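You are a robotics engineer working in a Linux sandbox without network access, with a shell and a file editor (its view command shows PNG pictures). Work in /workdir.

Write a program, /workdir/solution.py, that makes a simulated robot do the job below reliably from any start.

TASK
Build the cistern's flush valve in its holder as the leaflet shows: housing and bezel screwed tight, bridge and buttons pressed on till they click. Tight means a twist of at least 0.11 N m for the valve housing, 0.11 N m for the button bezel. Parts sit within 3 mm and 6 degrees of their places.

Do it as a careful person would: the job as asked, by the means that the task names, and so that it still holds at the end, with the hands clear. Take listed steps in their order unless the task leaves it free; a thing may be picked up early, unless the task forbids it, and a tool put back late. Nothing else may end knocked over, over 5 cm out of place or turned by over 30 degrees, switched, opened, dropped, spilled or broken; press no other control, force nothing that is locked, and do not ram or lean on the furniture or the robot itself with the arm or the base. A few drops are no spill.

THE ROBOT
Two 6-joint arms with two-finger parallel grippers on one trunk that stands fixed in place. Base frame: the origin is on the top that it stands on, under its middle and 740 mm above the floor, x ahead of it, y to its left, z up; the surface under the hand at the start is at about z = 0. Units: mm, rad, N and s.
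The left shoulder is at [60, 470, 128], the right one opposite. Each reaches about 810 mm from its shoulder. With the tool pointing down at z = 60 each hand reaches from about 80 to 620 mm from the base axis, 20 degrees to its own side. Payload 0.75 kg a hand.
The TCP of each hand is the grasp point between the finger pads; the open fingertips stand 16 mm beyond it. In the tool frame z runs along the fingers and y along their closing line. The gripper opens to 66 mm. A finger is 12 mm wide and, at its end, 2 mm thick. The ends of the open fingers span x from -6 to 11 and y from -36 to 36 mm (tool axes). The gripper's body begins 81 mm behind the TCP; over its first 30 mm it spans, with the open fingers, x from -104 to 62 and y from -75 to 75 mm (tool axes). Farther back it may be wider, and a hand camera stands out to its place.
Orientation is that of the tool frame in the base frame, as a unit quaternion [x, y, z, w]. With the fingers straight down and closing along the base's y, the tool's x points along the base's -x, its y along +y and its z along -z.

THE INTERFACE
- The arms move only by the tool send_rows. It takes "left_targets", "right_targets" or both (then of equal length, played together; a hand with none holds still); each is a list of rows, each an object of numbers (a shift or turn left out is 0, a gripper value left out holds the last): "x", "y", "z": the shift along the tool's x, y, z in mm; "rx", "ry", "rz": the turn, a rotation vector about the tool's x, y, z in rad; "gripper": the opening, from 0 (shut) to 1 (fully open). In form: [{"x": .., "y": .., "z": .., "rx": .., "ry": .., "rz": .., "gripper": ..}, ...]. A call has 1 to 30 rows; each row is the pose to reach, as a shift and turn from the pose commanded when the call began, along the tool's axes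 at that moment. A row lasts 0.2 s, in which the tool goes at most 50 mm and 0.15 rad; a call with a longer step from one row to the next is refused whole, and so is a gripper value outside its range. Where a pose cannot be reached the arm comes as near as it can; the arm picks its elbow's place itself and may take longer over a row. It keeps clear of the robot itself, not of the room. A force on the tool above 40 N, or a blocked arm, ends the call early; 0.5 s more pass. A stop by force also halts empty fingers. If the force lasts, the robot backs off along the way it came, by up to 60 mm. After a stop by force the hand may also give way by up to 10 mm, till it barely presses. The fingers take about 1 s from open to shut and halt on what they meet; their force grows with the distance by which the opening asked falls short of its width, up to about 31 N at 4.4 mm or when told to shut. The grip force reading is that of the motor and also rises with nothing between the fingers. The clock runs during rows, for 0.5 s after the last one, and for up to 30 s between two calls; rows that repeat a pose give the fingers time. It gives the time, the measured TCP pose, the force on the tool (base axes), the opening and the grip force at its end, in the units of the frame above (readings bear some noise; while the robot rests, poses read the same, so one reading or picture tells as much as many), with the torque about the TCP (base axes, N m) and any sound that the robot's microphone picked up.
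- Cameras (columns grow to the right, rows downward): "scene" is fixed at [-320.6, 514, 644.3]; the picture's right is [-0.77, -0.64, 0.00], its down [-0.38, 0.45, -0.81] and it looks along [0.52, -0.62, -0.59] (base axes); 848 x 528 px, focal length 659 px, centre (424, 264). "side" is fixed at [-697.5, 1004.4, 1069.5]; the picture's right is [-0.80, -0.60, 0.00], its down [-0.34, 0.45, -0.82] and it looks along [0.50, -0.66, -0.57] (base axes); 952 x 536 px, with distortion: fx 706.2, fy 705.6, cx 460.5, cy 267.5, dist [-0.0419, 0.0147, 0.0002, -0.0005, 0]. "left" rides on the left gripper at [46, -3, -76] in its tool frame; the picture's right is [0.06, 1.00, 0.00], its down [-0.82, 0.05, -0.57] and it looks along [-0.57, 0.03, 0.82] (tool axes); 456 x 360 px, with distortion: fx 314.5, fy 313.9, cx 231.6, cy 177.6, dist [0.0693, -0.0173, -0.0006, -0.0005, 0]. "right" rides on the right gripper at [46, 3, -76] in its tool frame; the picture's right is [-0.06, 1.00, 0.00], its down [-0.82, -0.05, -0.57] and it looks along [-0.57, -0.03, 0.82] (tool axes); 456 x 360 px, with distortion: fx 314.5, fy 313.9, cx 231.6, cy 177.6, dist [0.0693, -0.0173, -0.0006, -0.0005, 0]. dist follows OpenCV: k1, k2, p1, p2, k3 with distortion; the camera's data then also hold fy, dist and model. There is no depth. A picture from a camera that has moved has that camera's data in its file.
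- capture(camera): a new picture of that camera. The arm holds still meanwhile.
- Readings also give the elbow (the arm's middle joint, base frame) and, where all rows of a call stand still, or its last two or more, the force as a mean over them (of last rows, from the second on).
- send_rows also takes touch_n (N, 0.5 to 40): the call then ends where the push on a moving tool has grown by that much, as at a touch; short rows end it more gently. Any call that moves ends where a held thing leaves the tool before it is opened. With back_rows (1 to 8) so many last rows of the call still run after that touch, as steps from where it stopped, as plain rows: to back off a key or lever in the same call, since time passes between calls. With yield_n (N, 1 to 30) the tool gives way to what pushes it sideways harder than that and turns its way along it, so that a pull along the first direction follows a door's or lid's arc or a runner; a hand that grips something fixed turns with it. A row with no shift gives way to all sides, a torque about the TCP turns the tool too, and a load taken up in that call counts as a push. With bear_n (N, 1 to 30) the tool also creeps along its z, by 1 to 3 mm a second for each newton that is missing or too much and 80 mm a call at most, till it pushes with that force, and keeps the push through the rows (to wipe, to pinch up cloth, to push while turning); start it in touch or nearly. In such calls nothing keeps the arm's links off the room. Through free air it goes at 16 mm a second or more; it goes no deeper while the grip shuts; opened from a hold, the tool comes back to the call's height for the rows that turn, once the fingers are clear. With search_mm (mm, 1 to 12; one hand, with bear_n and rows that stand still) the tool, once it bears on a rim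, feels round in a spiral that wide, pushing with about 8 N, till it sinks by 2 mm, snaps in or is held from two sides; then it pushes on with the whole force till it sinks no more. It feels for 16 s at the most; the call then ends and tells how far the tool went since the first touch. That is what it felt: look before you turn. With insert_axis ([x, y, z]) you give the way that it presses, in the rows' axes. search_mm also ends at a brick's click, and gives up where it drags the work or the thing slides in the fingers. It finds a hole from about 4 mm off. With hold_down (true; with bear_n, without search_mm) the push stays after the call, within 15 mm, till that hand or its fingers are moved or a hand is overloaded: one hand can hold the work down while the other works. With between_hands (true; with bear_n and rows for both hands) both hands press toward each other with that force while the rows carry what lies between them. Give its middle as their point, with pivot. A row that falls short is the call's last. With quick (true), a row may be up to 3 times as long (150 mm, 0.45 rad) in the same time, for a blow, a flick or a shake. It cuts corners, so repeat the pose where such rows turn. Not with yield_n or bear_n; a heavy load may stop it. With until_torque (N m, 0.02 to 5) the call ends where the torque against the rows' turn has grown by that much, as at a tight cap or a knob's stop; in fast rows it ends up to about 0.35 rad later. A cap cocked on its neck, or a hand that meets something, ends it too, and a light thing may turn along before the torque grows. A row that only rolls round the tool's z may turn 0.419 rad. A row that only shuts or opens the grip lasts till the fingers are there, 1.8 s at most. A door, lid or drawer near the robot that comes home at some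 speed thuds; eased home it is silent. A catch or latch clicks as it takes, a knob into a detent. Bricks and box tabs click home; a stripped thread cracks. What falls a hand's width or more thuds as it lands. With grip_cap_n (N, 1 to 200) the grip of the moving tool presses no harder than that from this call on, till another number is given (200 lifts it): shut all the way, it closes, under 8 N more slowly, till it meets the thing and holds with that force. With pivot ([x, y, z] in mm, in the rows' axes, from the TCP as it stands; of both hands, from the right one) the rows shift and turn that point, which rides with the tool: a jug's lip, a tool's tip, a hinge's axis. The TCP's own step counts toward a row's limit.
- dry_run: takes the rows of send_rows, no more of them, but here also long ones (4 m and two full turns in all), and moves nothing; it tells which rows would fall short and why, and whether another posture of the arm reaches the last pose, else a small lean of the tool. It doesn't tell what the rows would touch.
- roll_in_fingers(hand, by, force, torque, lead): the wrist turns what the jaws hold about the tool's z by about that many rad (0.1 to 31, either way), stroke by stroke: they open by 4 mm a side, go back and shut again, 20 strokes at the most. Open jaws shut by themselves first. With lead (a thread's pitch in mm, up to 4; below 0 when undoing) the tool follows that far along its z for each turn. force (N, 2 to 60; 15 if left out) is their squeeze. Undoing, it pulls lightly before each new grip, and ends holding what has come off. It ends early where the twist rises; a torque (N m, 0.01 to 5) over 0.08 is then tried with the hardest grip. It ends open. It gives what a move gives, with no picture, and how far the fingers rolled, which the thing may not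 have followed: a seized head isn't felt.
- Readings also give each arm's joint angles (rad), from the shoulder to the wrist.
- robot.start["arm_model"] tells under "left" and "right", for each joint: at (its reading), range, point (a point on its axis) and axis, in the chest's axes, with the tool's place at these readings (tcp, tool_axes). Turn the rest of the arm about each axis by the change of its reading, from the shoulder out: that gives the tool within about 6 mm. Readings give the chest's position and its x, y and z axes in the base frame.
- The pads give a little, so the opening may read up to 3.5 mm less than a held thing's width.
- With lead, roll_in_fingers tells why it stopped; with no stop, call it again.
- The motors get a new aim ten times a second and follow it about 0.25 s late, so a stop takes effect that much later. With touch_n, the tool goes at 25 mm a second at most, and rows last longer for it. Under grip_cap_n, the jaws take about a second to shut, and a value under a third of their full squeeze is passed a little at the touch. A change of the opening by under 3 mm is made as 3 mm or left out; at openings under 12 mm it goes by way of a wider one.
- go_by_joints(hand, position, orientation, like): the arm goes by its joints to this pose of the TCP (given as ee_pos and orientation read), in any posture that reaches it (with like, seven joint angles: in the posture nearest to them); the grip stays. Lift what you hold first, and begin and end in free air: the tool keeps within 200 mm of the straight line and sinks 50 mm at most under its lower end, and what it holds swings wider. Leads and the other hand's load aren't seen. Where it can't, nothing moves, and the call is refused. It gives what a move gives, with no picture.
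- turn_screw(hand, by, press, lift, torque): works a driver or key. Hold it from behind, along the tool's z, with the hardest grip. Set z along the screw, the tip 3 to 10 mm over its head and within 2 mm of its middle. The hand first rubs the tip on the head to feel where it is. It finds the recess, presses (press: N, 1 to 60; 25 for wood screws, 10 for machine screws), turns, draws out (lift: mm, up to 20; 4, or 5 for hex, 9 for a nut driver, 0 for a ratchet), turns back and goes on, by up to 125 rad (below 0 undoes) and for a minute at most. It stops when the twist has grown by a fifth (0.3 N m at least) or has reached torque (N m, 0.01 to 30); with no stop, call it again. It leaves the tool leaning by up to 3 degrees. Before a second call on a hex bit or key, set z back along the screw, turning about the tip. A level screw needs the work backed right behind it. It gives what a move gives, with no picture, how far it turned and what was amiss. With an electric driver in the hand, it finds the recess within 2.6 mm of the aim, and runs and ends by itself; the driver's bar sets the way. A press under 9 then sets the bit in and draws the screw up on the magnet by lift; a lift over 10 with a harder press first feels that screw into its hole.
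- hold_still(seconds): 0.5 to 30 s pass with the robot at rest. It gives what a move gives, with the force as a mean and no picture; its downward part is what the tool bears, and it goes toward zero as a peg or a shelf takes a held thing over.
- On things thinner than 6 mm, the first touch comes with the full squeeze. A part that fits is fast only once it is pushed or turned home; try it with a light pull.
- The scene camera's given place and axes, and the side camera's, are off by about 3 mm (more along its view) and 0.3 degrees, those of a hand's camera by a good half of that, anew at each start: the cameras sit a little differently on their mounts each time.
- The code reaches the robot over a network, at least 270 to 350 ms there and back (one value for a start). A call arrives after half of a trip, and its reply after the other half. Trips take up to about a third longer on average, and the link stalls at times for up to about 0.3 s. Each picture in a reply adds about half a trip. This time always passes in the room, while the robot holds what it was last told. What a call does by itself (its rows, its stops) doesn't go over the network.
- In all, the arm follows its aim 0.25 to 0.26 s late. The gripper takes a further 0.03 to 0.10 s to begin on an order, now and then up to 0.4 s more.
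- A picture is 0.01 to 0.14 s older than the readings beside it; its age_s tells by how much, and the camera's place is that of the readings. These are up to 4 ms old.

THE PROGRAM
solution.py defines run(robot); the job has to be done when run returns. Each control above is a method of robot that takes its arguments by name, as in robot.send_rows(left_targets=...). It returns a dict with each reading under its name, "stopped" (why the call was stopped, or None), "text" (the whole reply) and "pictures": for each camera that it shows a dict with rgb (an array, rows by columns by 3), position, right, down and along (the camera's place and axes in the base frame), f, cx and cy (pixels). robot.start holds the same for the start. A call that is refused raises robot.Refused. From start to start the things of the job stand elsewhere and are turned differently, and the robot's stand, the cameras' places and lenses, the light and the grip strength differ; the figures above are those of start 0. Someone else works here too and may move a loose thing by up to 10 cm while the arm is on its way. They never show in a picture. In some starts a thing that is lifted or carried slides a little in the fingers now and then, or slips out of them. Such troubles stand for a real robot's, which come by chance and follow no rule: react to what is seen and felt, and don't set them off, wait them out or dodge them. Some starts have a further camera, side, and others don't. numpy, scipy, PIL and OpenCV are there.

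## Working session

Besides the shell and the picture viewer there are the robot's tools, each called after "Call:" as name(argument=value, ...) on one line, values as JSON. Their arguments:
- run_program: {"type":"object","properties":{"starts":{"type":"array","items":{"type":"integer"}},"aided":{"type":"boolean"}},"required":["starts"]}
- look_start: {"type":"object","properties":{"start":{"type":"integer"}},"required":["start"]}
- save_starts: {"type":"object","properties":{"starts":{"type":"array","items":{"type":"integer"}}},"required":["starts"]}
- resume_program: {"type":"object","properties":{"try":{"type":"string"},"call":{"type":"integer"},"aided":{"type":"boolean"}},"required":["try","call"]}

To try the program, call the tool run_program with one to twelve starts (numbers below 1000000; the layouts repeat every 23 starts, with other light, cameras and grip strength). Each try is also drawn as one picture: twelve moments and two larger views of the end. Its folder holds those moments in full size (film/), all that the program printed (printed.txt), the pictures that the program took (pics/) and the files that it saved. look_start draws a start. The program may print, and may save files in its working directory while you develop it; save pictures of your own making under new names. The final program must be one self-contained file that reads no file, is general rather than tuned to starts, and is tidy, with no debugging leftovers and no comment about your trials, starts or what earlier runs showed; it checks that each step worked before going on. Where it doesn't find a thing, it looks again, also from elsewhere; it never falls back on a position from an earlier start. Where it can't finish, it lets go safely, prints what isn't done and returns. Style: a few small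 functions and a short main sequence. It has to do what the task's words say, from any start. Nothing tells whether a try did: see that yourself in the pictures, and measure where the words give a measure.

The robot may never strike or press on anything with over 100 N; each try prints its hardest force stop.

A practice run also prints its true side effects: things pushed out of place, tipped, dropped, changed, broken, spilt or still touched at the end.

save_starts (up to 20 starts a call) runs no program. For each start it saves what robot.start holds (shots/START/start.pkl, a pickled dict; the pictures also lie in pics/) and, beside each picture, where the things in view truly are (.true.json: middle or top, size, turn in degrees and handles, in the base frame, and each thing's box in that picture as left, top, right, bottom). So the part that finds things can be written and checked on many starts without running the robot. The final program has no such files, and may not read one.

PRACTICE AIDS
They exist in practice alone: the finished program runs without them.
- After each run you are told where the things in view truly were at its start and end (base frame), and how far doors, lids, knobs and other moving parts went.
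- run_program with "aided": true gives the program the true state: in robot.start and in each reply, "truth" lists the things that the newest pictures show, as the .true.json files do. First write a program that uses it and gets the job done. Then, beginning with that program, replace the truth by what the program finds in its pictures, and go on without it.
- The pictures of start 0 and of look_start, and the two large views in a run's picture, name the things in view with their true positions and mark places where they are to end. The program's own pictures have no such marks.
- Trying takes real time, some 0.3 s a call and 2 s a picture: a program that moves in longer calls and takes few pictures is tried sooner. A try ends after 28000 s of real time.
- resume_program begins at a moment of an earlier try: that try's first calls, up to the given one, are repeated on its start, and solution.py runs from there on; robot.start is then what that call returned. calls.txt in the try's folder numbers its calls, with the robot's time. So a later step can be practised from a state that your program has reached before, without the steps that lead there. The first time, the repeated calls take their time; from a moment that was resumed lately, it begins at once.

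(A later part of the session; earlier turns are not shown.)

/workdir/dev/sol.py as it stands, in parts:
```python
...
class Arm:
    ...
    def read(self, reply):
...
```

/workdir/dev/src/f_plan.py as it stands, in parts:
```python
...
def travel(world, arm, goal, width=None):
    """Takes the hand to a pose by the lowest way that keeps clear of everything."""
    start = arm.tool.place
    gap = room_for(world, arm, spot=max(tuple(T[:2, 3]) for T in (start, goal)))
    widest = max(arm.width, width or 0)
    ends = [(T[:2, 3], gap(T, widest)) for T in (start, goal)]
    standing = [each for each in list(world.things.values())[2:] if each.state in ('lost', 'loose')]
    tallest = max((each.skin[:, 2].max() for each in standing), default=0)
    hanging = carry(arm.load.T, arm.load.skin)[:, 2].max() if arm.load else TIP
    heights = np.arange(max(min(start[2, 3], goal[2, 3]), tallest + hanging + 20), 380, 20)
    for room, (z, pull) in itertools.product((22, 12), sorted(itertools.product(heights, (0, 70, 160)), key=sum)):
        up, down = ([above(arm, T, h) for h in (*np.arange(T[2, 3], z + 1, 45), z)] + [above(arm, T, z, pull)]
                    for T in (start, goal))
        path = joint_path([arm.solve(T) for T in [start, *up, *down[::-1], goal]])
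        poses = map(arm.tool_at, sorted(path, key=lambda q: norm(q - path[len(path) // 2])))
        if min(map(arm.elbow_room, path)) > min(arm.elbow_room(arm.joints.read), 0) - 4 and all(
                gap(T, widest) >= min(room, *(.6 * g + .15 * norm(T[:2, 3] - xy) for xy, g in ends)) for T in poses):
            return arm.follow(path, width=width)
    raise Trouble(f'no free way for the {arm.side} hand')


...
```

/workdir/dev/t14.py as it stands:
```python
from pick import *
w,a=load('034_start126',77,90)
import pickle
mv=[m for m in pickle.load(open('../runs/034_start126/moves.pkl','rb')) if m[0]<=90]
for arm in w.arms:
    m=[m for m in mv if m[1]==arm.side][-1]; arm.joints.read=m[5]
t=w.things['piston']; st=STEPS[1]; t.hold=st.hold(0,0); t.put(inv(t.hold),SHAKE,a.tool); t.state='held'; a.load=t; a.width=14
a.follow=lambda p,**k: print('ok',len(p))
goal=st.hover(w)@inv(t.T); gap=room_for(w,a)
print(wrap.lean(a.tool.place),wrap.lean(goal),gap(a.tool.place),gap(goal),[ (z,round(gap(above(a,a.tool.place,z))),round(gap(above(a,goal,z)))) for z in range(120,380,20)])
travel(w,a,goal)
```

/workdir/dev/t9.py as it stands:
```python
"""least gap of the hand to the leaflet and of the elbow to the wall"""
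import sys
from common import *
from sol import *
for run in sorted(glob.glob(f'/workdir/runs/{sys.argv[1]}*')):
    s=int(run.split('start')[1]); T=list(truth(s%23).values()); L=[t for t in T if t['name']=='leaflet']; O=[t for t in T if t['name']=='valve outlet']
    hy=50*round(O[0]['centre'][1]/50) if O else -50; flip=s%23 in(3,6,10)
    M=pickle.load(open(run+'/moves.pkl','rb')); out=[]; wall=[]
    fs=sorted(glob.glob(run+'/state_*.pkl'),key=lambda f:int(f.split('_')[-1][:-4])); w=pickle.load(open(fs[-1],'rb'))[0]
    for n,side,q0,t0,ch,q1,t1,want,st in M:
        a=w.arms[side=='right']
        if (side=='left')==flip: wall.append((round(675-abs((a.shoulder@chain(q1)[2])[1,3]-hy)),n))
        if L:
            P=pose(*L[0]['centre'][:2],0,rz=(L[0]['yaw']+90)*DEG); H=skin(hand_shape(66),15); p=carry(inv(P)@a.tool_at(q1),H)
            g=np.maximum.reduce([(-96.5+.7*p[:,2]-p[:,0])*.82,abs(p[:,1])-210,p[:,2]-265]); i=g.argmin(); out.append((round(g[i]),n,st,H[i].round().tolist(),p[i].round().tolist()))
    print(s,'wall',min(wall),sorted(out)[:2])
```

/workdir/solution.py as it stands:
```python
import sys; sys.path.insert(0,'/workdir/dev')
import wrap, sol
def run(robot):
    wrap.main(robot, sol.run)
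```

```bash
cd /workdir/dev; sed -i 's/itertools.product((22, 12), sorted(itertools.product(heights, (0, 70, 160)), key=sum))/itertools.product((22, 12, 6), ways)/; s/^    for room, (z, pull) in/    ways = sorted(itertools.product(heights, (0, 70, 160)), key=sum)\n&/' src/f_plan.py; sh mk.sh; export OMP_NUM_THREADS=1; time python t14.py | tail -1; python t9.py 034; sh seg.sh 034_start130 745 810 | cut -c1-140
```

```text
ok 27
122 wall (81, 272) [(24, 464, 'steady', [-106.0, 22.0, -81.0], [49.0, -234.0, 147.0]), (24, 469, 'bring', [-106.0, 22.0, -81.0], [51.0, -234.0, 178.0])]
124 wall (81, 268) [(35, 470, 'creep', [-106.0, -22.0, -81.0], [-50.0, -239.0, 127.0]), (35, 472, 'grasp', [-106.0, -22.0, -81.0], [-50.0, -239.0, 127.0])]
126 wall (78, 313) [(93, 323, 'creep', [-4.0, 37.0, 16.0], [-196.0, 113.0, 21.0]), (93, 325, 'grasp', [-4.0, 37.0, 16.0], [-196.0, 113.0, 20.0])]
130 wall (83, 273) [(72, 282, 'creep', [-106.0, 22.0, -81.0], [-97.0, 277.0, 124.0]), (72, 284, 'grasp', [-106.0, 22.0, -81.0], [-97.0, 277.0, 124.0])]
131 wall (75, 266) [(60, 402, 'grasp', [-4.0, -37.0, 16.0], [-142.0, -255.0, 40.0]), (61, 400, 'creep', [-4.0, -37.0, 16.0], [-142.0, -255.0, 40.0])]
133 wall (74, 898) [(14, 278, 'creep', [9.0, 38.0, 16.0], [-100.0, 205.0, 19.0]), (14, 280, 'grasp', [9.0, 38.0, 16.0], [-101.0, 205.0, 19.0])]
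135 wall (79, 118) []
137 wall (77, 262) [(41, 339, 'creep', [-19.0, 52.0, -21.0], [-118.0, 249.0, 41.0]), (41, 341, 'grasp', [-19.0, 52.0, -21.0], [-118.0, 249.0, 40.0])]
749r tip[-377.9 6.8 229.7] F [0 -1 -0] M0.03 w31 
764r tip[-378.0 7.1 229.8] F [-1 -1 -1] M-0.00 w37 
773r tip[-377.9 5.9 229.7] F [0 -1 -0] M-0.04 w43 
779r tip[-378.4 6.4 229.3] F [0 0 -1] M-0.00 w31 
797r tip[-377.8 6.5 229.6] F [0 1 1] M-0.02 w25 
 chosen [ 70. -200. 0. 0. -0. -93.3] ['right', (32, 90), (32, 90)] 17.3 -12 0 -8
 > take #798 t=1179
799l tip[-544.3 -68.0 151.7] F [-1 6 1] M-0.02 w65 
 ! 800 send_rows {} stopped in row 24 (right hand): the arm was blocked (arm near the robot's body); the commanded pose is now the measured 
800r tip[-37.2 -26.7 51.9] F [0 -1 -2] M-0.05 w66 
Fitting the small button: the right arm was stopped: stopped in row 24 (right hand): the arm was blocked (arm near the robot's body); the co
> recover #800 t=1187
801l tip[-544.4 -68.4 151.5] F [-1 -1 -5] M0.00 w65 
802l tip[-544.4 -68.4 151.5] F [0 1 -3] M-0.02 w65 
803l tip[-544.9 -66.8 183.0] F [1 -5 -6] M0.02 w65 
804r tip[-37.4 -26.9 51.9] F [0 -1 -2] M-0.04 w66 
805r tip[-37.4 -26.9 51.9] F [-1 -1 -2] M-0.06 w66 
806r tip[-35.9 -24.6 79.2] F [1 1 -11] M-0.02 w66 
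> fit #806 t=1197
 chosen [ 70. -200. 0. 0. -0. -93.3] ['right', (32, 90), (32, 90)] 17.3 -12 0 -8
 > take #806 t=1197
807l tip[-541.8 -67.0 155.2] F [-1 6 1] M0.04 w65 
 ! 808 send_rows {'right hand out of reach, approached as far as the arm can': "row 2 (row 2: the arm would meet the robot's body; short by 
808r tip[-20.1 -11.9 58.5] F [0 0 2] M-0.01 w65 
 L809 r loose 0.75 [367.7 -95.3 0.1 0.0 -0.0 -13.1] true[355 -95] z[0 22] tilt 0 yaw -13 
810r tip[-19.5 -11.0 58.1] F [0 0 -1] M0.02 w30 
real	0m2.003s
user	0m1.913s
sys	0m0.083s
```

```bash
cd /workdir/dev; rm -rf src_034pre; cp -r src src_035; cp sol.py ../solution.py; python -c "import ast;ast.parse(open('../solution.py').read())"; grep -n -i 'truth\|debug\|open(' ../solution.py
```

```text
(no output)
```

Call:
run_program(starts=[158,140,143,148,150,151,152,155,157,159,146,142])

```text
start 158: the program ran to its end; ended at 1258 s after 732 calls; force stops 0; side effects: none; picture: runs/035_start158/film.png
truly, at the start (base frame, mm): rubber seal middle [171.0, 60.0, 9.0], turned -115.0 degrees; valve piston middle [52.0, 96.0, 44.0], turned -101.0 degrees; overflow tube middle [170.0, -292.0, 63.0], turned -90.0 degrees; float middle [123.0, 157.0, 18.0], turned -104.0 degrees; stop collar middle [110.0, 318.0, 7.0], turned -98.0 degrees; push rod middle [170.0, -202.0, 30.0], turned -90.0 degrees; push rod middle [170.0, -242.0, 30.0], turned -90.0 degrees; valve housing middle [23.0, 262.0, 55.0], turned -111.0 degrees; valve bridge middle [9.0, -145.0, 17.0], turned -69.0 degrees; button bezel middle [227.0, -412.0, 22.0], turned -101.0 degrees; large flush button middle [89.0, -266.0, 11.0], turned -99.0 degrees; small flush button middle [83.0, -315.0, 11.0], turned -121.0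 degrees
truly, at the end (base frame, mm): rubber seal middle [131.0, -51.0, 47.0], turned -120.0 degrees; valve piston middle [130.0, -51.0, 100.0], turned -90.0 degrees; overflow tube middle [127.0, -105.0, 93.0], turned -64.0 degrees; float middle [133.0, 0.0, 96.0], turned -121.0 degrees; stop collar middle [133.0, 1.0, 121.0], turned -102.0 degrees; push rod middle [130.0, -61.0, 174.0], turned -60.0 degrees; push rod middle [131.0, -41.0, 174.0], turned -82.0 degrees; valve housing middle [131.0, -51.0, 93.0], turned -77.0 degrees; valve bridge middle [130.0, -56.0, 157.0], turned -93.0 degrees; button bezel middle [131.0, -51.0, 184.0], turned -56.0 degrees; large flush button middle [130.0, -60.0, 207.0], turned -93.0 degrees; small flush button middle [131.0, -39.0, 207.0], turned -94.0 degrees; valve outlet middle [130.0, -57.0, 81.0], turned -93.0 degrees
Fitting the seal: the seal is not where it was.
The flush valve is built.

start 140: the program ran to its end; ended at 1437 s after 1072 calls; force stops 0; side effects: none; picture: runs/035_start140/film.png
truly, at the start (base frame, mm): rubber seal middle [117.0, 111.0, 9.0], turned -64.0 degrees; valve piston middle [18.0, 129.0, 44.0], turned -98.0 degrees; overflow tube middle [170.0, -242.0, 63.0], turned -90.0 degrees; float middle [144.0, 185.0, 18.0], turned -92.0 degrees; stop collar middle [178.0, 363.0, 7.0], turned -96.0 degrees; push rod middle [170.0, -152.0, 30.0], turned -90.0 degrees; push rod middle [170.0, -192.0, 30.0], turned -90.0 degrees; valve housing middle [99.0, 257.0, 55.0], turned -81.0 degrees; valve bridge middle [56.0, -170.0, 17.0], turned -89.0 degrees; button bezel middle [228.0, -311.0, 22.0], turned -52.0 degrees; large flush button middle [29.0, -281.0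, 11.0], turned -76.0 degrees; small flush button middle [45.0, -348.0, 11.0], turned -128.0 degrees; leaflet middle [356.0, 2.0, 133.0], turned -93.0 degrees; valve outlet middle [130.0, -6.0, 81.0], turned -90.0 degrees
truly, at the end (base frame, mm): rubber seal middle [130.0, -1.0, 47.0], turned 98.0 degrees; valve piston middle [130.0, -2.0, 100.0], turned -116.0 degrees; overflow tube middle [127.0, -54.0, 93.0], turned -63.0 degrees; float middle [132.0, 50.0, 96.0], turned -112.0 degrees; stop collar middle [132.0, 51.0, 121.0], turned -145.0 degrees; push rod middle [130.0, -11.0, 174.0], turned -82.0 degrees; push rod middle [130.0, 9.0, 174.0], turned -82.0 degrees; valve housing middle [130.0, -1.0, 93.0], turned -80.0 degrees; valve bridge middle [130.0, -6.0, 157.0], turned -93.0 degrees; button bezel middle [130.0, -1.0, 184.0], turned -49.0 degrees; large flush button middle [129.0, -10.0, 207.0], turned -93.0 degrees; small flush button middle [130.0, 11.0, 207.0], turned -93.0 degrees; valve outlet middle [130.0, -7.0, 81.0], turned -92.0 degrees; leaflet middle [356.0, 2.0, 133.0], turned -93.0 degrees
The flush valve is built.

start 143: the program ran to its end; ended at 1230 s after 725 calls; force stops 0; side effects: none; picture: runs/035_start143/film.png
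truly, at the start (base frame, mm): rubber seal middle [252.0, 48.0, 9.0], turned -116.0 degrees; valve piston middle [49.0, 178.0, 44.0], turned -79.0 degrees; overflow tube middle [170.0, -242.0, 63.0], turned -90.0 degrees; float middle [129.0, 125.0, 18.0], turned -70.0 degrees; stop collar middle [91.0, 350.0, 7.0], turned -60.0 degrees; push rod middle [170.0, -152.0, 30.0], turned -90.0 degrees; push rod middle [170.0, -192.0, 30.0], turned -90.0 degrees; valve housing middle [-18.0, 248.0, 55.0], turned -89.0 degrees; valve bridge middle [71.0, -159.0, 17.0], turned -75.0 degrees; button bezel middle [295.0, -336.0, 22.0], turned -99.0 degrees; large flush button middle [142.0, -319.0, 11.0], turned -82.0 degrees; small flush button middle [68.0, -300.0, 11.0], turned -122.0 degrees; leaflet middle [466.0, 29.0, 133.0], turned -85.0 degrees; valve outlet middle [130.0, -5.0, 81.0], turned -90.0 degrees
truly, at the end (base frame, mm): rubber seal middle [130.0, -1.0, 47.0], turned -157.0 degrees; valve piston middle [130.0, -1.0, 100.0], turned -68.0 degrees; overflow tube middle [127.0, -55.0, 93.0], turned -64.0 degrees; float middle [133.0, 50.0, 96.0], turned -118.0 degrees; stop collar middle [133.0, 50.0, 121.0], turned -80.0 degrees; push rod middle [131.0, 9.0, 174.0], turned -75.0 degrees; push rod middle [130.0, -11.0, 174.0], turned -83.0 degrees; valve housing middle [131.0, -1.0, 93.0], turned -62.0 degrees; valve bridge middle [130.0, -6.0, 157.0], turned -94.0 degrees; button bezel middle [131.0, -1.0, 184.0], turned -22.0 degrees; large flush button middle [130.0, -10.0, 207.0], turned -93.0 degrees; small flush button middle [131.0, 11.0, 207.0], turned -95.0 degrees; valve outlet middle [130.0, -7.0, 81.0], turned -93.0 degrees
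Fitting the seal: the seal is not where it was.
The flush valve is built.

start 148: the program ran to its end; ended at 1516 s after 1180 calls; force stops 0; side effects: none; picture: runs/035_start148/film.png
truly, at the start (base frame, mm): rubber seal middle [217.0, -239.0, 9.0], turned 96.0 degrees; valve piston middle [297.0, -185.0, 44.0], turned 88.0 degrees; overflow tube middle [130.0, 142.0, 63.0], turned 90.0 degrees; float middle [132.0, -270.0, 18.0], turned 120.0 degrees; stop collar middle [192.0, -372.0, 7.0], turned 67.0 degrees; push rod middle [130.0, 52.0, 30.0], turned 90.0 degrees; push rod middle [130.0, 92.0, 30.0], turned 90.0 degrees; valve housing middle [267.0, -392.0, 55.0], turned 112.0 degrees; valve bridge middle [302.0, 100.0, 17.0], turned 89.0 degrees; button bezel middle [35.0, 259.0, 22.0], turned 72.0 degrees; large flush button middle [177.0, 228.0, 11.0], turned 92.0 degrees; small flush button middle [252.0, 193.0, 11.0], turned 100.0 degrees; valve outlet middle [170.0, -95.0, 81.0], turned 90.0 degrees
truly, at the end (base frame, mm): rubber seal middle [169.0, -102.0, 47.0], turned 93.0 degrees; valve piston middle [170.0, -101.0, 100.0], turned 116.0 degrees; overflow tube middle [172.0, -47.0, 93.0], turned 72.0 degrees; float middle [167.0, -152.0, 96.0], turned 133.0 degrees; stop collar middle [167.0, -152.0, 121.0], turned 128.0 degrees; push rod middle [169.0, -111.0, 174.0], turned 76.0 degrees; push rod middle [170.0, -91.0, 174.0], turned 30.0 degrees; valve housing middle [169.0, -101.0, 93.0], turned 169.0 degrees; valve bridge middle [170.0, -96.0, 157.0], turned 87.0 degrees; button bezel middle [169.0, -101.0, 184.0], turned 104.0 degrees; large flush button middle [170.0, -92.0, 207.0], turned 86.0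 degrees; small flush button middle [169.0, -113.0, 207.0], turned 87.0 degrees; valve outlet middle [170.0, -96.0, 81.0], turned 87.0 degrees
Fitting the collar: the collar is not where it was.
The flush valve is built.

start 150: the program ran to its end; ended at 1414 s after 982 calls; force stops 0; side effects: none; picture: runs/035_start150/film.png
truly, at the start (base frame, mm): rubber seal middle [40.0, 101.0, 9.0], turned -68.0 degrees; valve piston middle [68.0, 187.0, 44.0], turned -112.0 degrees; overflow tube middle [170.0, -192.0, 63.0], turned -90.0 degrees; float middle [158.0, 291.0, 18.0], turned -56.0 degrees; stop collar middle [259.0, 321.0, 7.0], turned -96.0 degrees; push rod middle [170.0, -102.0, 30.0], turned -90.0 degrees; push rod middle [170.0, -142.0, 30.0], turned -90.0 degrees; valve housing middle [-16.0, 307.0, 55.0], turned -83.0 degrees; valve bridge middle [-5.0, -137.0, 17.0], turned -72.0 degrees; button bezel middle [139.0, -301.0, 22.0], turned -57.0 degrees; large flush button middle [33.0, -265.0, 11.0], turned -90.0 degrees; small flush button middle [61.0, -325.0, 11.0], turned -83.0 degrees; leaflet middle [362.0, 42.0, 133.0], turned -83.0 degrees; valve outlet middle [130.0, 44.0, 81.0], turned -90.0 degrees
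truly, at the end (base frame, mm): rubber seal middle [130.0, 51.0, 47.0], turned 38.0 degrees; valve piston middle [131.0, 51.0, 100.0], turned -98.0 degrees; overflow tube middle [129.0, -3.0, 93.0], turned -78.0 degrees; float middle [133.0, 103.0, 96.0], turned -89.0 degrees; stop collar middle [132.0, 102.0, 121.0], turned -79.0 degrees; push rod middle [130.0, 41.0, 174.0], turned -80.0 degrees; push rod middle [131.0, 61.0, 174.0], turned -91.0 degrees; valve housing middle [130.0, 51.0, 93.0], turned -35.0 degrees; valve bridge middle [130.0, 46.0, 157.0], turned -93.0 degrees; button bezel middle [130.0, 51.0, 184.0], turned -44.0 degrees; large flush button middle [130.0, 42.0, 207.0], turned -92.0 degrees; small flush button middle [131.0, 63.0, 207.0], turned -93.0 degrees; valve outlet middle [130.0, 46.0, 81.0], turned -92.0 degrees; leaflet middle [362.0, 42.0, 133.0], turned -83.0 degrees
Fitting the small button: the small button does not sit in its place.
The flush valve is built.

start 151: the program ran to its end; ended at 1294 s after 917 calls; force stops 0; side effects: none; picture: runs/035_start151/film.png
truly, at the start (base frame, mm): rubber seal middle [175.0, 146.0, 9.0], turned -79.0 degrees; valve piston middle [100.0, 181.0, 44.0], turned -91.0 degrees; overflow tube middle [170.0, -242.0, 63.0], turned -90.0 degrees; float middle [305.0, 212.0, 18.0], turned -73.0 degrees; stop collar middle [272.0, 328.0, 7.0], turned -88.0 degrees; push rod middle [170.0, -152.0, 30.0], turned -90.0 degrees; push rod middle [170.0, -192.0, 30.0], turned -90.0 degrees; valve housing middle [40.0, 315.0, 55.0], turned -80.0 degrees; valve bridge middle [-6.0, -159.0, 17.0], turned -85.0 degrees; button bezel middle [216.0, -362.0, 22.0],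 turned -118.0 degrees; large flush button middle [86.0, -173.0, 11.0], turned -90.0 degrees; small flush button middle [100.0, -339.0, 11.0], turned -75.0 degrees; leaflet middle [387.0, -121.0, 133.0], turned -95.0 degrees; valve outlet middle [130.0, -6.0, 81.0], turned -90.0 degrees
truly, at the end (base frame, mm): rubber seal middle [131.0, 0.0, 47.0], turned -84.0 degrees; valve piston middle [131.0, 0.0, 100.0], turned -94.0 degrees; overflow tube middle [128.0, -54.0, 93.0], turned -63.0 degrees; float middle [134.0, 51.0, 96.0], turned -158.0 degrees; stop collar middle [134.0, 51.0, 121.0], turned -90.0 degrees; push rod middle [131.0, -10.0, 174.0], turned -60.0 degrees; push rod middle [132.0, 10.0, 174.0], turned -95.0 degrees; valve housing middle [131.0, 0.0, 93.0], turned -46.0 degrees; valve bridge middle [131.0, -5.0, 157.0], turned -93.0 degrees; button bezel middle [131.0, 0.0, 184.0], turned -74.0 degrees; large flush button middle [130.0, -10.0, 207.0], turned -94.0 degrees; small flush button middle [132.0, 12.0, 207.0], turned -91.0 degrees; leaflet middle [387.0, -121.0, 133.0], turned -95.0 degrees; valve outlet middle [131.0, -6.0, 81.0], turned -93.0 degrees
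The flush valve is built.

start 152: the program ran to its end; ended at 1258 s after 733 calls; force stops 0; side effects: none; picture: runs/035_start152/film.png
truly, at the start (base frame, mm): rubber seal middle [143.0, 100.0, 9.0], turned -66.0 degrees; valve piston middle [-13.0, 90.0, 44.0], turned -65.0 degrees; overflow tube middle [170.0, -292.0, 63.0], turned -90.0 degrees; float middle [227.0, 128.0, 18.0], turned -101.0 degrees; stop collar middle [242.0, 269.0, 7.0], turned -81.0 degrees; push rod middle [170.0, -202.0, 30.0], turned -90.0 degrees; push rod middle [170.0, -242.0, 30.0], turned -90.0 degrees; valve housing middle [75.0, 198.0, 55.0], turned -119.0 degrees; valve bridge middle [28.0, -175.0, 17.0], turned -97.0 degrees; button bezel middle [229.0, -371.0, 22.0], turned -66.0 degrees; large flush button middle [-15.0, -286.0, 11.0], turned -106.0 degrees; small flush button middle [78.0, -309.0, 11.0], turned -91.0 degrees; leaflet middle [429.0, 7.0, 133.0], turned -79.0 degrees
truly, at the end (base frame, mm): rubber seal middle [131.0, -50.0, 47.0], turned -31.0 degrees; valve piston middle [131.0, -51.0, 100.0], turned -101.0 degrees; overflow tube middle [128.0, -105.0, 93.0], turned -63.0 degrees; float middle [134.0, 1.0, 96.0], turned -118.0 degrees; stop collar middle [134.0, 1.0, 121.0], turned -75.0 degrees; push rod middle [130.0, -61.0, 174.0], turned -82.0 degrees; push rod middle [132.0, -41.0, 174.0], turned -83.0 degrees; valve housing middle [131.0, -51.0, 93.0], turned -123.0 degrees; valve bridge middle [131.0, -55.0, 157.0], turned -94.0 degrees; button bezel middle [131.0, -51.0, 184.0], turned -2.0 degrees; large flush button middle [130.0, -60.0, 207.0], turned -94.0 degrees; small flush button middle [132.0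, -39.0, 207.0], turned -93.0 degrees; valve outlet middle [131.0, -56.0, 81.0], turned -93.0 degrees
Fitting the seal: the seal is not where it was.
The flush valve is built.

start 155: the program ran to its end; ended at 1318 s after 903 calls; force stops 0; side effects: none; picture: runs/035_start155/film.png
truly, at the start (base frame, mm): rubber seal middle [142.0, 172.0, 9.0], turned -80.0 degrees; valve piston middle [64.0, 118.0, 44.0], turned -67.0 degrees; overflow tube middle [170.0, -242.0, 63.0], turned -90.0 degrees; float middle [52.0, 276.0, 18.0], turned -55.0 degrees; stop collar middle [180.0, 297.0, 7.0], turned -62.0 degrees; push rod middle [170.0, -152.0, 30.0], turned -90.0 degrees; push rod middle [170.0, -192.0, 30.0], turned -90.0 degrees; valve housing middle [-27.0, 268.0, 55.0], turned -62.0 degrees; valve bridge middle [-15.0, -172.0, 17.0], turned -74.0 degrees; button bezel middle [237.0, -367.0, 22.0], turned -89.0 degrees; large flush button middle [-41.0, -275.0, 11.0], turned -80.0 degrees; small flush button middle [82.0, -333.0, 11.0], turned -117.0 degrees; leaflet middle [444.0, 90.0, 133.0], turned -89.0 degrees; valve outlet middle [130.0, -6.0, 81.0], turned -90.0 degrees
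truly, at the end (base frame, mm): rubber seal middle [131.0, 0.0, 47.0], turned -68.0 degrees; valve piston middle [131.0, -1.0, 100.0], turned -55.0 degrees; overflow tube middle [129.0, -54.0, 93.0], turned -62.0 degrees; float middle [134.0, 51.0, 96.0], turned -61.0 degrees; stop collar middle [133.0, 51.0, 121.0], turned -96.0 degrees; push rod middle [130.0, -11.0, 174.0], turned -81.0 degrees; push rod middle [131.0, 9.0, 174.0], turned -81.0 degrees; valve housing middle [131.0, -1.0, 93.0], turned -20.0 degrees; valve bridge middle [131.0, -5.0, 157.0], turned -93.0 degrees; button bezel middle [131.0, -1.0, 184.0], turned -11.0 degrees; large flush button middle [131.0, -10.0, 207.0], turned -94.0 degrees; small flush button middle [132.0, 11.0, 207.0], turned -94.0 degrees; leaflet middle [444.0, 90.0, 133.0], turned -89.0 degrees; valve outlet middle [131.0, -6.0, 81.0], turned -93.0 degrees
The flush valve is built.

start 157: the program ran to its end; ended at 1343 s after 848 calls; force stops 0; side effects: none; picture: runs/035_start157/film.png
truly, at the start (base frame, mm): rubber seal middle [128.0, 124.0, 9.0], turned -77.0 degrees; valve piston middle [-25.0, 141.0, 44.0], turned -66.0 degrees; overflow tube middle [170.0, -242.0, 63.0], turned -90.0 degrees; float middle [165.0, 186.0, 18.0], turned -95.0 degrees; stop collar middle [81.0, 349.0, 7.0], turned -103.0 degrees; push rod middle [170.0, -152.0, 30.0], turned -90.0 degrees; push rod middle [170.0, -192.0, 30.0], turned -90.0 degrees; valve housing middle [57.0, 254.0, 55.0], turned -102.0 degrees; valve bridge middle [-5.0, -132.0, 17.0], turned -66.0 degrees; button bezel middle [151.0, -353.0, 22.0], turned -57.0 degrees; large flush button middle [57.0, -271.0, 11.0],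 turned -99.0 degrees; small flush button middle [4.0, -337.0, 11.0], turned -124.0 degrees; leaflet middle [388.0, 99.0, 133.0], turned -104.0 degrees; valve outlet middle [130.0, -5.0, 81.0], turned -90.0 degrees
truly, at the end (base frame, mm): rubber seal middle [130.0, -1.0, 47.0], turned -94.0 degrees; valve piston middle [130.0, -1.0, 100.0], turned -8.0 degrees; overflow tube middle [127.0, -55.0, 93.0], turned -63.0 degrees; float middle [133.0, 51.0, 96.0], turned -115.0 degrees; stop collar middle [133.0, 51.0, 121.0], turned -120.0 degrees; push rod middle [131.0, 9.0, 174.0], turned -92.0 degrees; push rod middle [129.0, -11.0, 174.0], turned -61.0 degrees; valve housing middle [130.0, -1.0, 93.0], turned -90.0 degrees; valve bridge middle [130.0, -5.0, 157.0], turned -94.0 degrees; button bezel middle [130.0, -1.0, 184.0], turned -24.0 degrees; large flush button middle [130.0, -10.0, 207.0], turned -95.0 degrees; small flush button middle [131.0, 11.0, 207.0], turned -94.0 degrees; leaflet middle [388.0, 99.0, 133.0], turned -104.0 degrees; valve outlet middle [130.0, -6.0, 81.0], turned -93.0 degrees
The flush valve is built.

start 159: the program ran to its end; ended at 1490 s after 1154 calls; force stops 1, the hardest at 40 N; side effects: none; picture: runs/035_start159/film.png
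truly, at the start (base frame, mm): rubber seal middle [88.0, 199.0, 9.0], turned -113.0 degrees; valve piston middle [-26.0, 121.0, 44.0], turned -102.0 degrees; overflow tube middle [170.0, -192.0, 63.0], turned -90.0 degrees; float middle [156.0, 187.0, 18.0], turned -87.0 degrees; stop collar middle [26.0, 333.0, 7.0], turned -112.0 degrees; push rod middle [170.0, -102.0, 30.0], turned -90.0 degrees; push rod middle [170.0, -142.0, 30.0], turned -90.0 degrees; valve housing middle [88.0, 317.0, 55.0], turned -97.0 degrees; valve bridge middle [69.0, -133.0, 17.0], turned -94.0 degrees; button bezel middle [139.0, -295.0, 22.0], turned -97.0 degrees; large flush button middle [-35.0, -176.0, 11.0], turned -51.0 degrees; small flush button middle [-30.0, -339.0, 11.0], turned -117.0 degrees; leaflet middle [374.0, -22.0, 133.0], turned -80.0 degrees; valve outlet middle [130.0, 44.0, 81.0], turned -90.0 degrees
truly, at the end (base frame, mm): rubber seal middle [131.0, 51.0, 47.0], turned 6.0 degrees; valve piston middle [131.0, 51.0, 100.0], turned -44.0 degrees; overflow tube middle [128.0, -3.0, 93.0], turned -63.0 degrees; float middle [133.0, 102.0, 96.0], turned -114.0 degrees; stop collar middle [133.0, 102.0, 121.0], turned -100.0 degrees; push rod middle [130.0, 40.0, 174.0], turned -82.0 degrees; push rod middle [131.0, 61.0, 174.0], turned -82.0 degrees; valve housing middle [131.0, 51.0, 93.0], turned -110.0 degrees; valve bridge middle [131.0, 46.0, 157.0], turned -93.0 degrees; button bezel middle [131.0, 51.0, 184.0], turned -96.0 degrees; large flush button middle [130.0, 41.0, 207.0], turned -96.0 degrees; small flush button middle [132.0, 63.0, 207.0], turned -95.0 degrees; valve outlet middle [131.0, 45.0, 81.0], turned -93.0 degrees; leaflet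 middle [374.0, -22.0, 133.0], turned -80.0 degrees
Fitting the seal: the seal is not where it was.
The flush valve is built.

start 146: the program ran to its end; ended at 1208 s after 733 calls; force stops 0; side effects: none; picture: runs/035_start146/film.png
truly, at the start (base frame, mm): rubber seal middle [119.0, 197.0, 9.0], turned -62.0 degrees; valve piston middle [44.0, 104.0, 44.0], turned -86.0 degrees; overflow tube middle [170.0, -192.0, 63.0], turned -90.0 degrees; float middle [103.0, 275.0, 18.0], turned -112.0 degrees; stop collar middle [277.0, 394.0, 7.0], turned -93.0 degrees; push rod middle [170.0, -102.0, 30.0], turned -90.0 degrees; push rod middle [170.0, -142.0, 30.0], turned -90.0 degrees; valve housing middle [-20.0, 196.0, 55.0], turned -126.0 degrees; valve bridge middle [64.0, -149.0, 17.0], turned -85.0 degrees; button bezel middle [199.0, -266.0, 22.0], turned -83.0 degrees; large flush button middle [-39.0, -164.0, 11.0], turned -77.0 degrees; small flush button middle [26.0, -272.0, 11.0], turned -88.0 degrees; leaflet middle [383.0, -74.0, 133.0], turned -80.0 degrees; valve outlet middle [130.0, 44.0, 81.0], turned -90.0 degrees
truly, at the end (base frame, mm): rubber seal middle [131.0, 51.0, 47.0], turned -81.0 degrees; valve piston middle [131.0, 51.0, 100.0], turned -133.0 degrees; overflow tube middle [129.0, -3.0, 93.0], turned -77.0 degrees; float middle [133.0, 102.0, 96.0], turned -129.0 degrees; stop collar middle [133.0, 102.0, 121.0], turned -163.0 degrees; push rod middle [131.0, 40.0, 174.0], turned -78.0 degrees; push rod middle [131.0, 61.0, 174.0], turned -81.0 degrees; valve housing middle [131.0, 51.0, 93.0], turned -113.0 degrees; valve bridge middle [131.0, 46.0, 157.0], turned -92.0 degrees; button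 bezel middle [131.0, 51.0, 184.0], turned -49.0 degrees; large flush button middle [131.0, 41.0, 207.0], turned -94.0 degrees; small flush button middle [132.0, 63.0, 207.0], turned -95.0 degrees; valve outlet middle [131.0, 45.0, 81.0], turned -92.0 degrees; leaflet middle [383.0, -74.0, 133.0], turned -80.0 degrees
The flush valve is built.

start 142: the program ran to its end; ended at 1272 s after 778 calls; force stops 0; side effects: none; picture: runs/035_start142/film.png
truly, at the start (base frame, mm): rubber seal middle [217.0, 82.0, 9.0], turned -86.0 degrees; valve piston middle [80.0, 130.0, 44.0], turned -71.0 degrees; overflow tube middle [170.0, -242.0, 63.0], turned -90.0 degrees; float middle [209.0, 143.0, 18.0], turned -89.0 degrees; stop collar middle [228.0, 271.0, 7.0], turned -85.0 degrees; push rod middle [170.0, -152.0, 30.0], turned -90.0 degrees; push rod middle [170.0, -192.0, 30.0], turned -90.0 degrees; valve housing middle [11.0, 305.0, 55.0], turned -123.0 degrees; valve bridge middle [27.0, -138.0, 17.0], turned -83.0 degrees; button bezel middle [207.0, -362.0, 22.0], turned -60.0 degrees; large flush button middle [41.0, -254.0, 11.0], turned -57.0 degrees; small flush button middle [-12.0, -329.0, 11.0], turned -112.0 degrees; leaflet middle [381.0, -64.0, 133.0], turned -97.0 degrees; valve outlet middle [130.0, -6.0, 81.0], turned -90.0 degrees
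truly, at the end (base frame, mm): rubber seal middle [130.0, 0.0, 47.0], turned -44.0 degrees; valve piston middle [130.0, -1.0, 100.0], turned -75.0 degrees; overflow tube middle [128.0, -55.0, 93.0], turned -56.0 degrees; float middle [133.0, 50.0, 96.0], turned -120.0 degrees; stop collar middle [134.0, 51.0, 121.0], turned -88.0 degrees; push rod middle [130.0, -11.0, 174.0], turned -82.0 degrees; push rod middle [131.0, 9.0, 174.0], turned -82.0 degrees; valve housing middle [130.0, -1.0, 93.0], turned -111.0 degrees; valve bridge middle [130.0, -6.0, 157.0], turned -94.0 degrees; button bezel middle [130.0, -1.0, 184.0], turned -14.0 degrees; large flush button middle [130.0, -10.0, 207.0], turned -93.0 degrees; small flush button middle [131.0, 11.0, 207.0], turned -91.0 degrees; leaflet middle [381.0, -64.0, 133.0], turned -97.0 degrees; valve outlet middle [130.0, -6.0, 81.0], turned -93.0 degrees
The flush valve is built.
```

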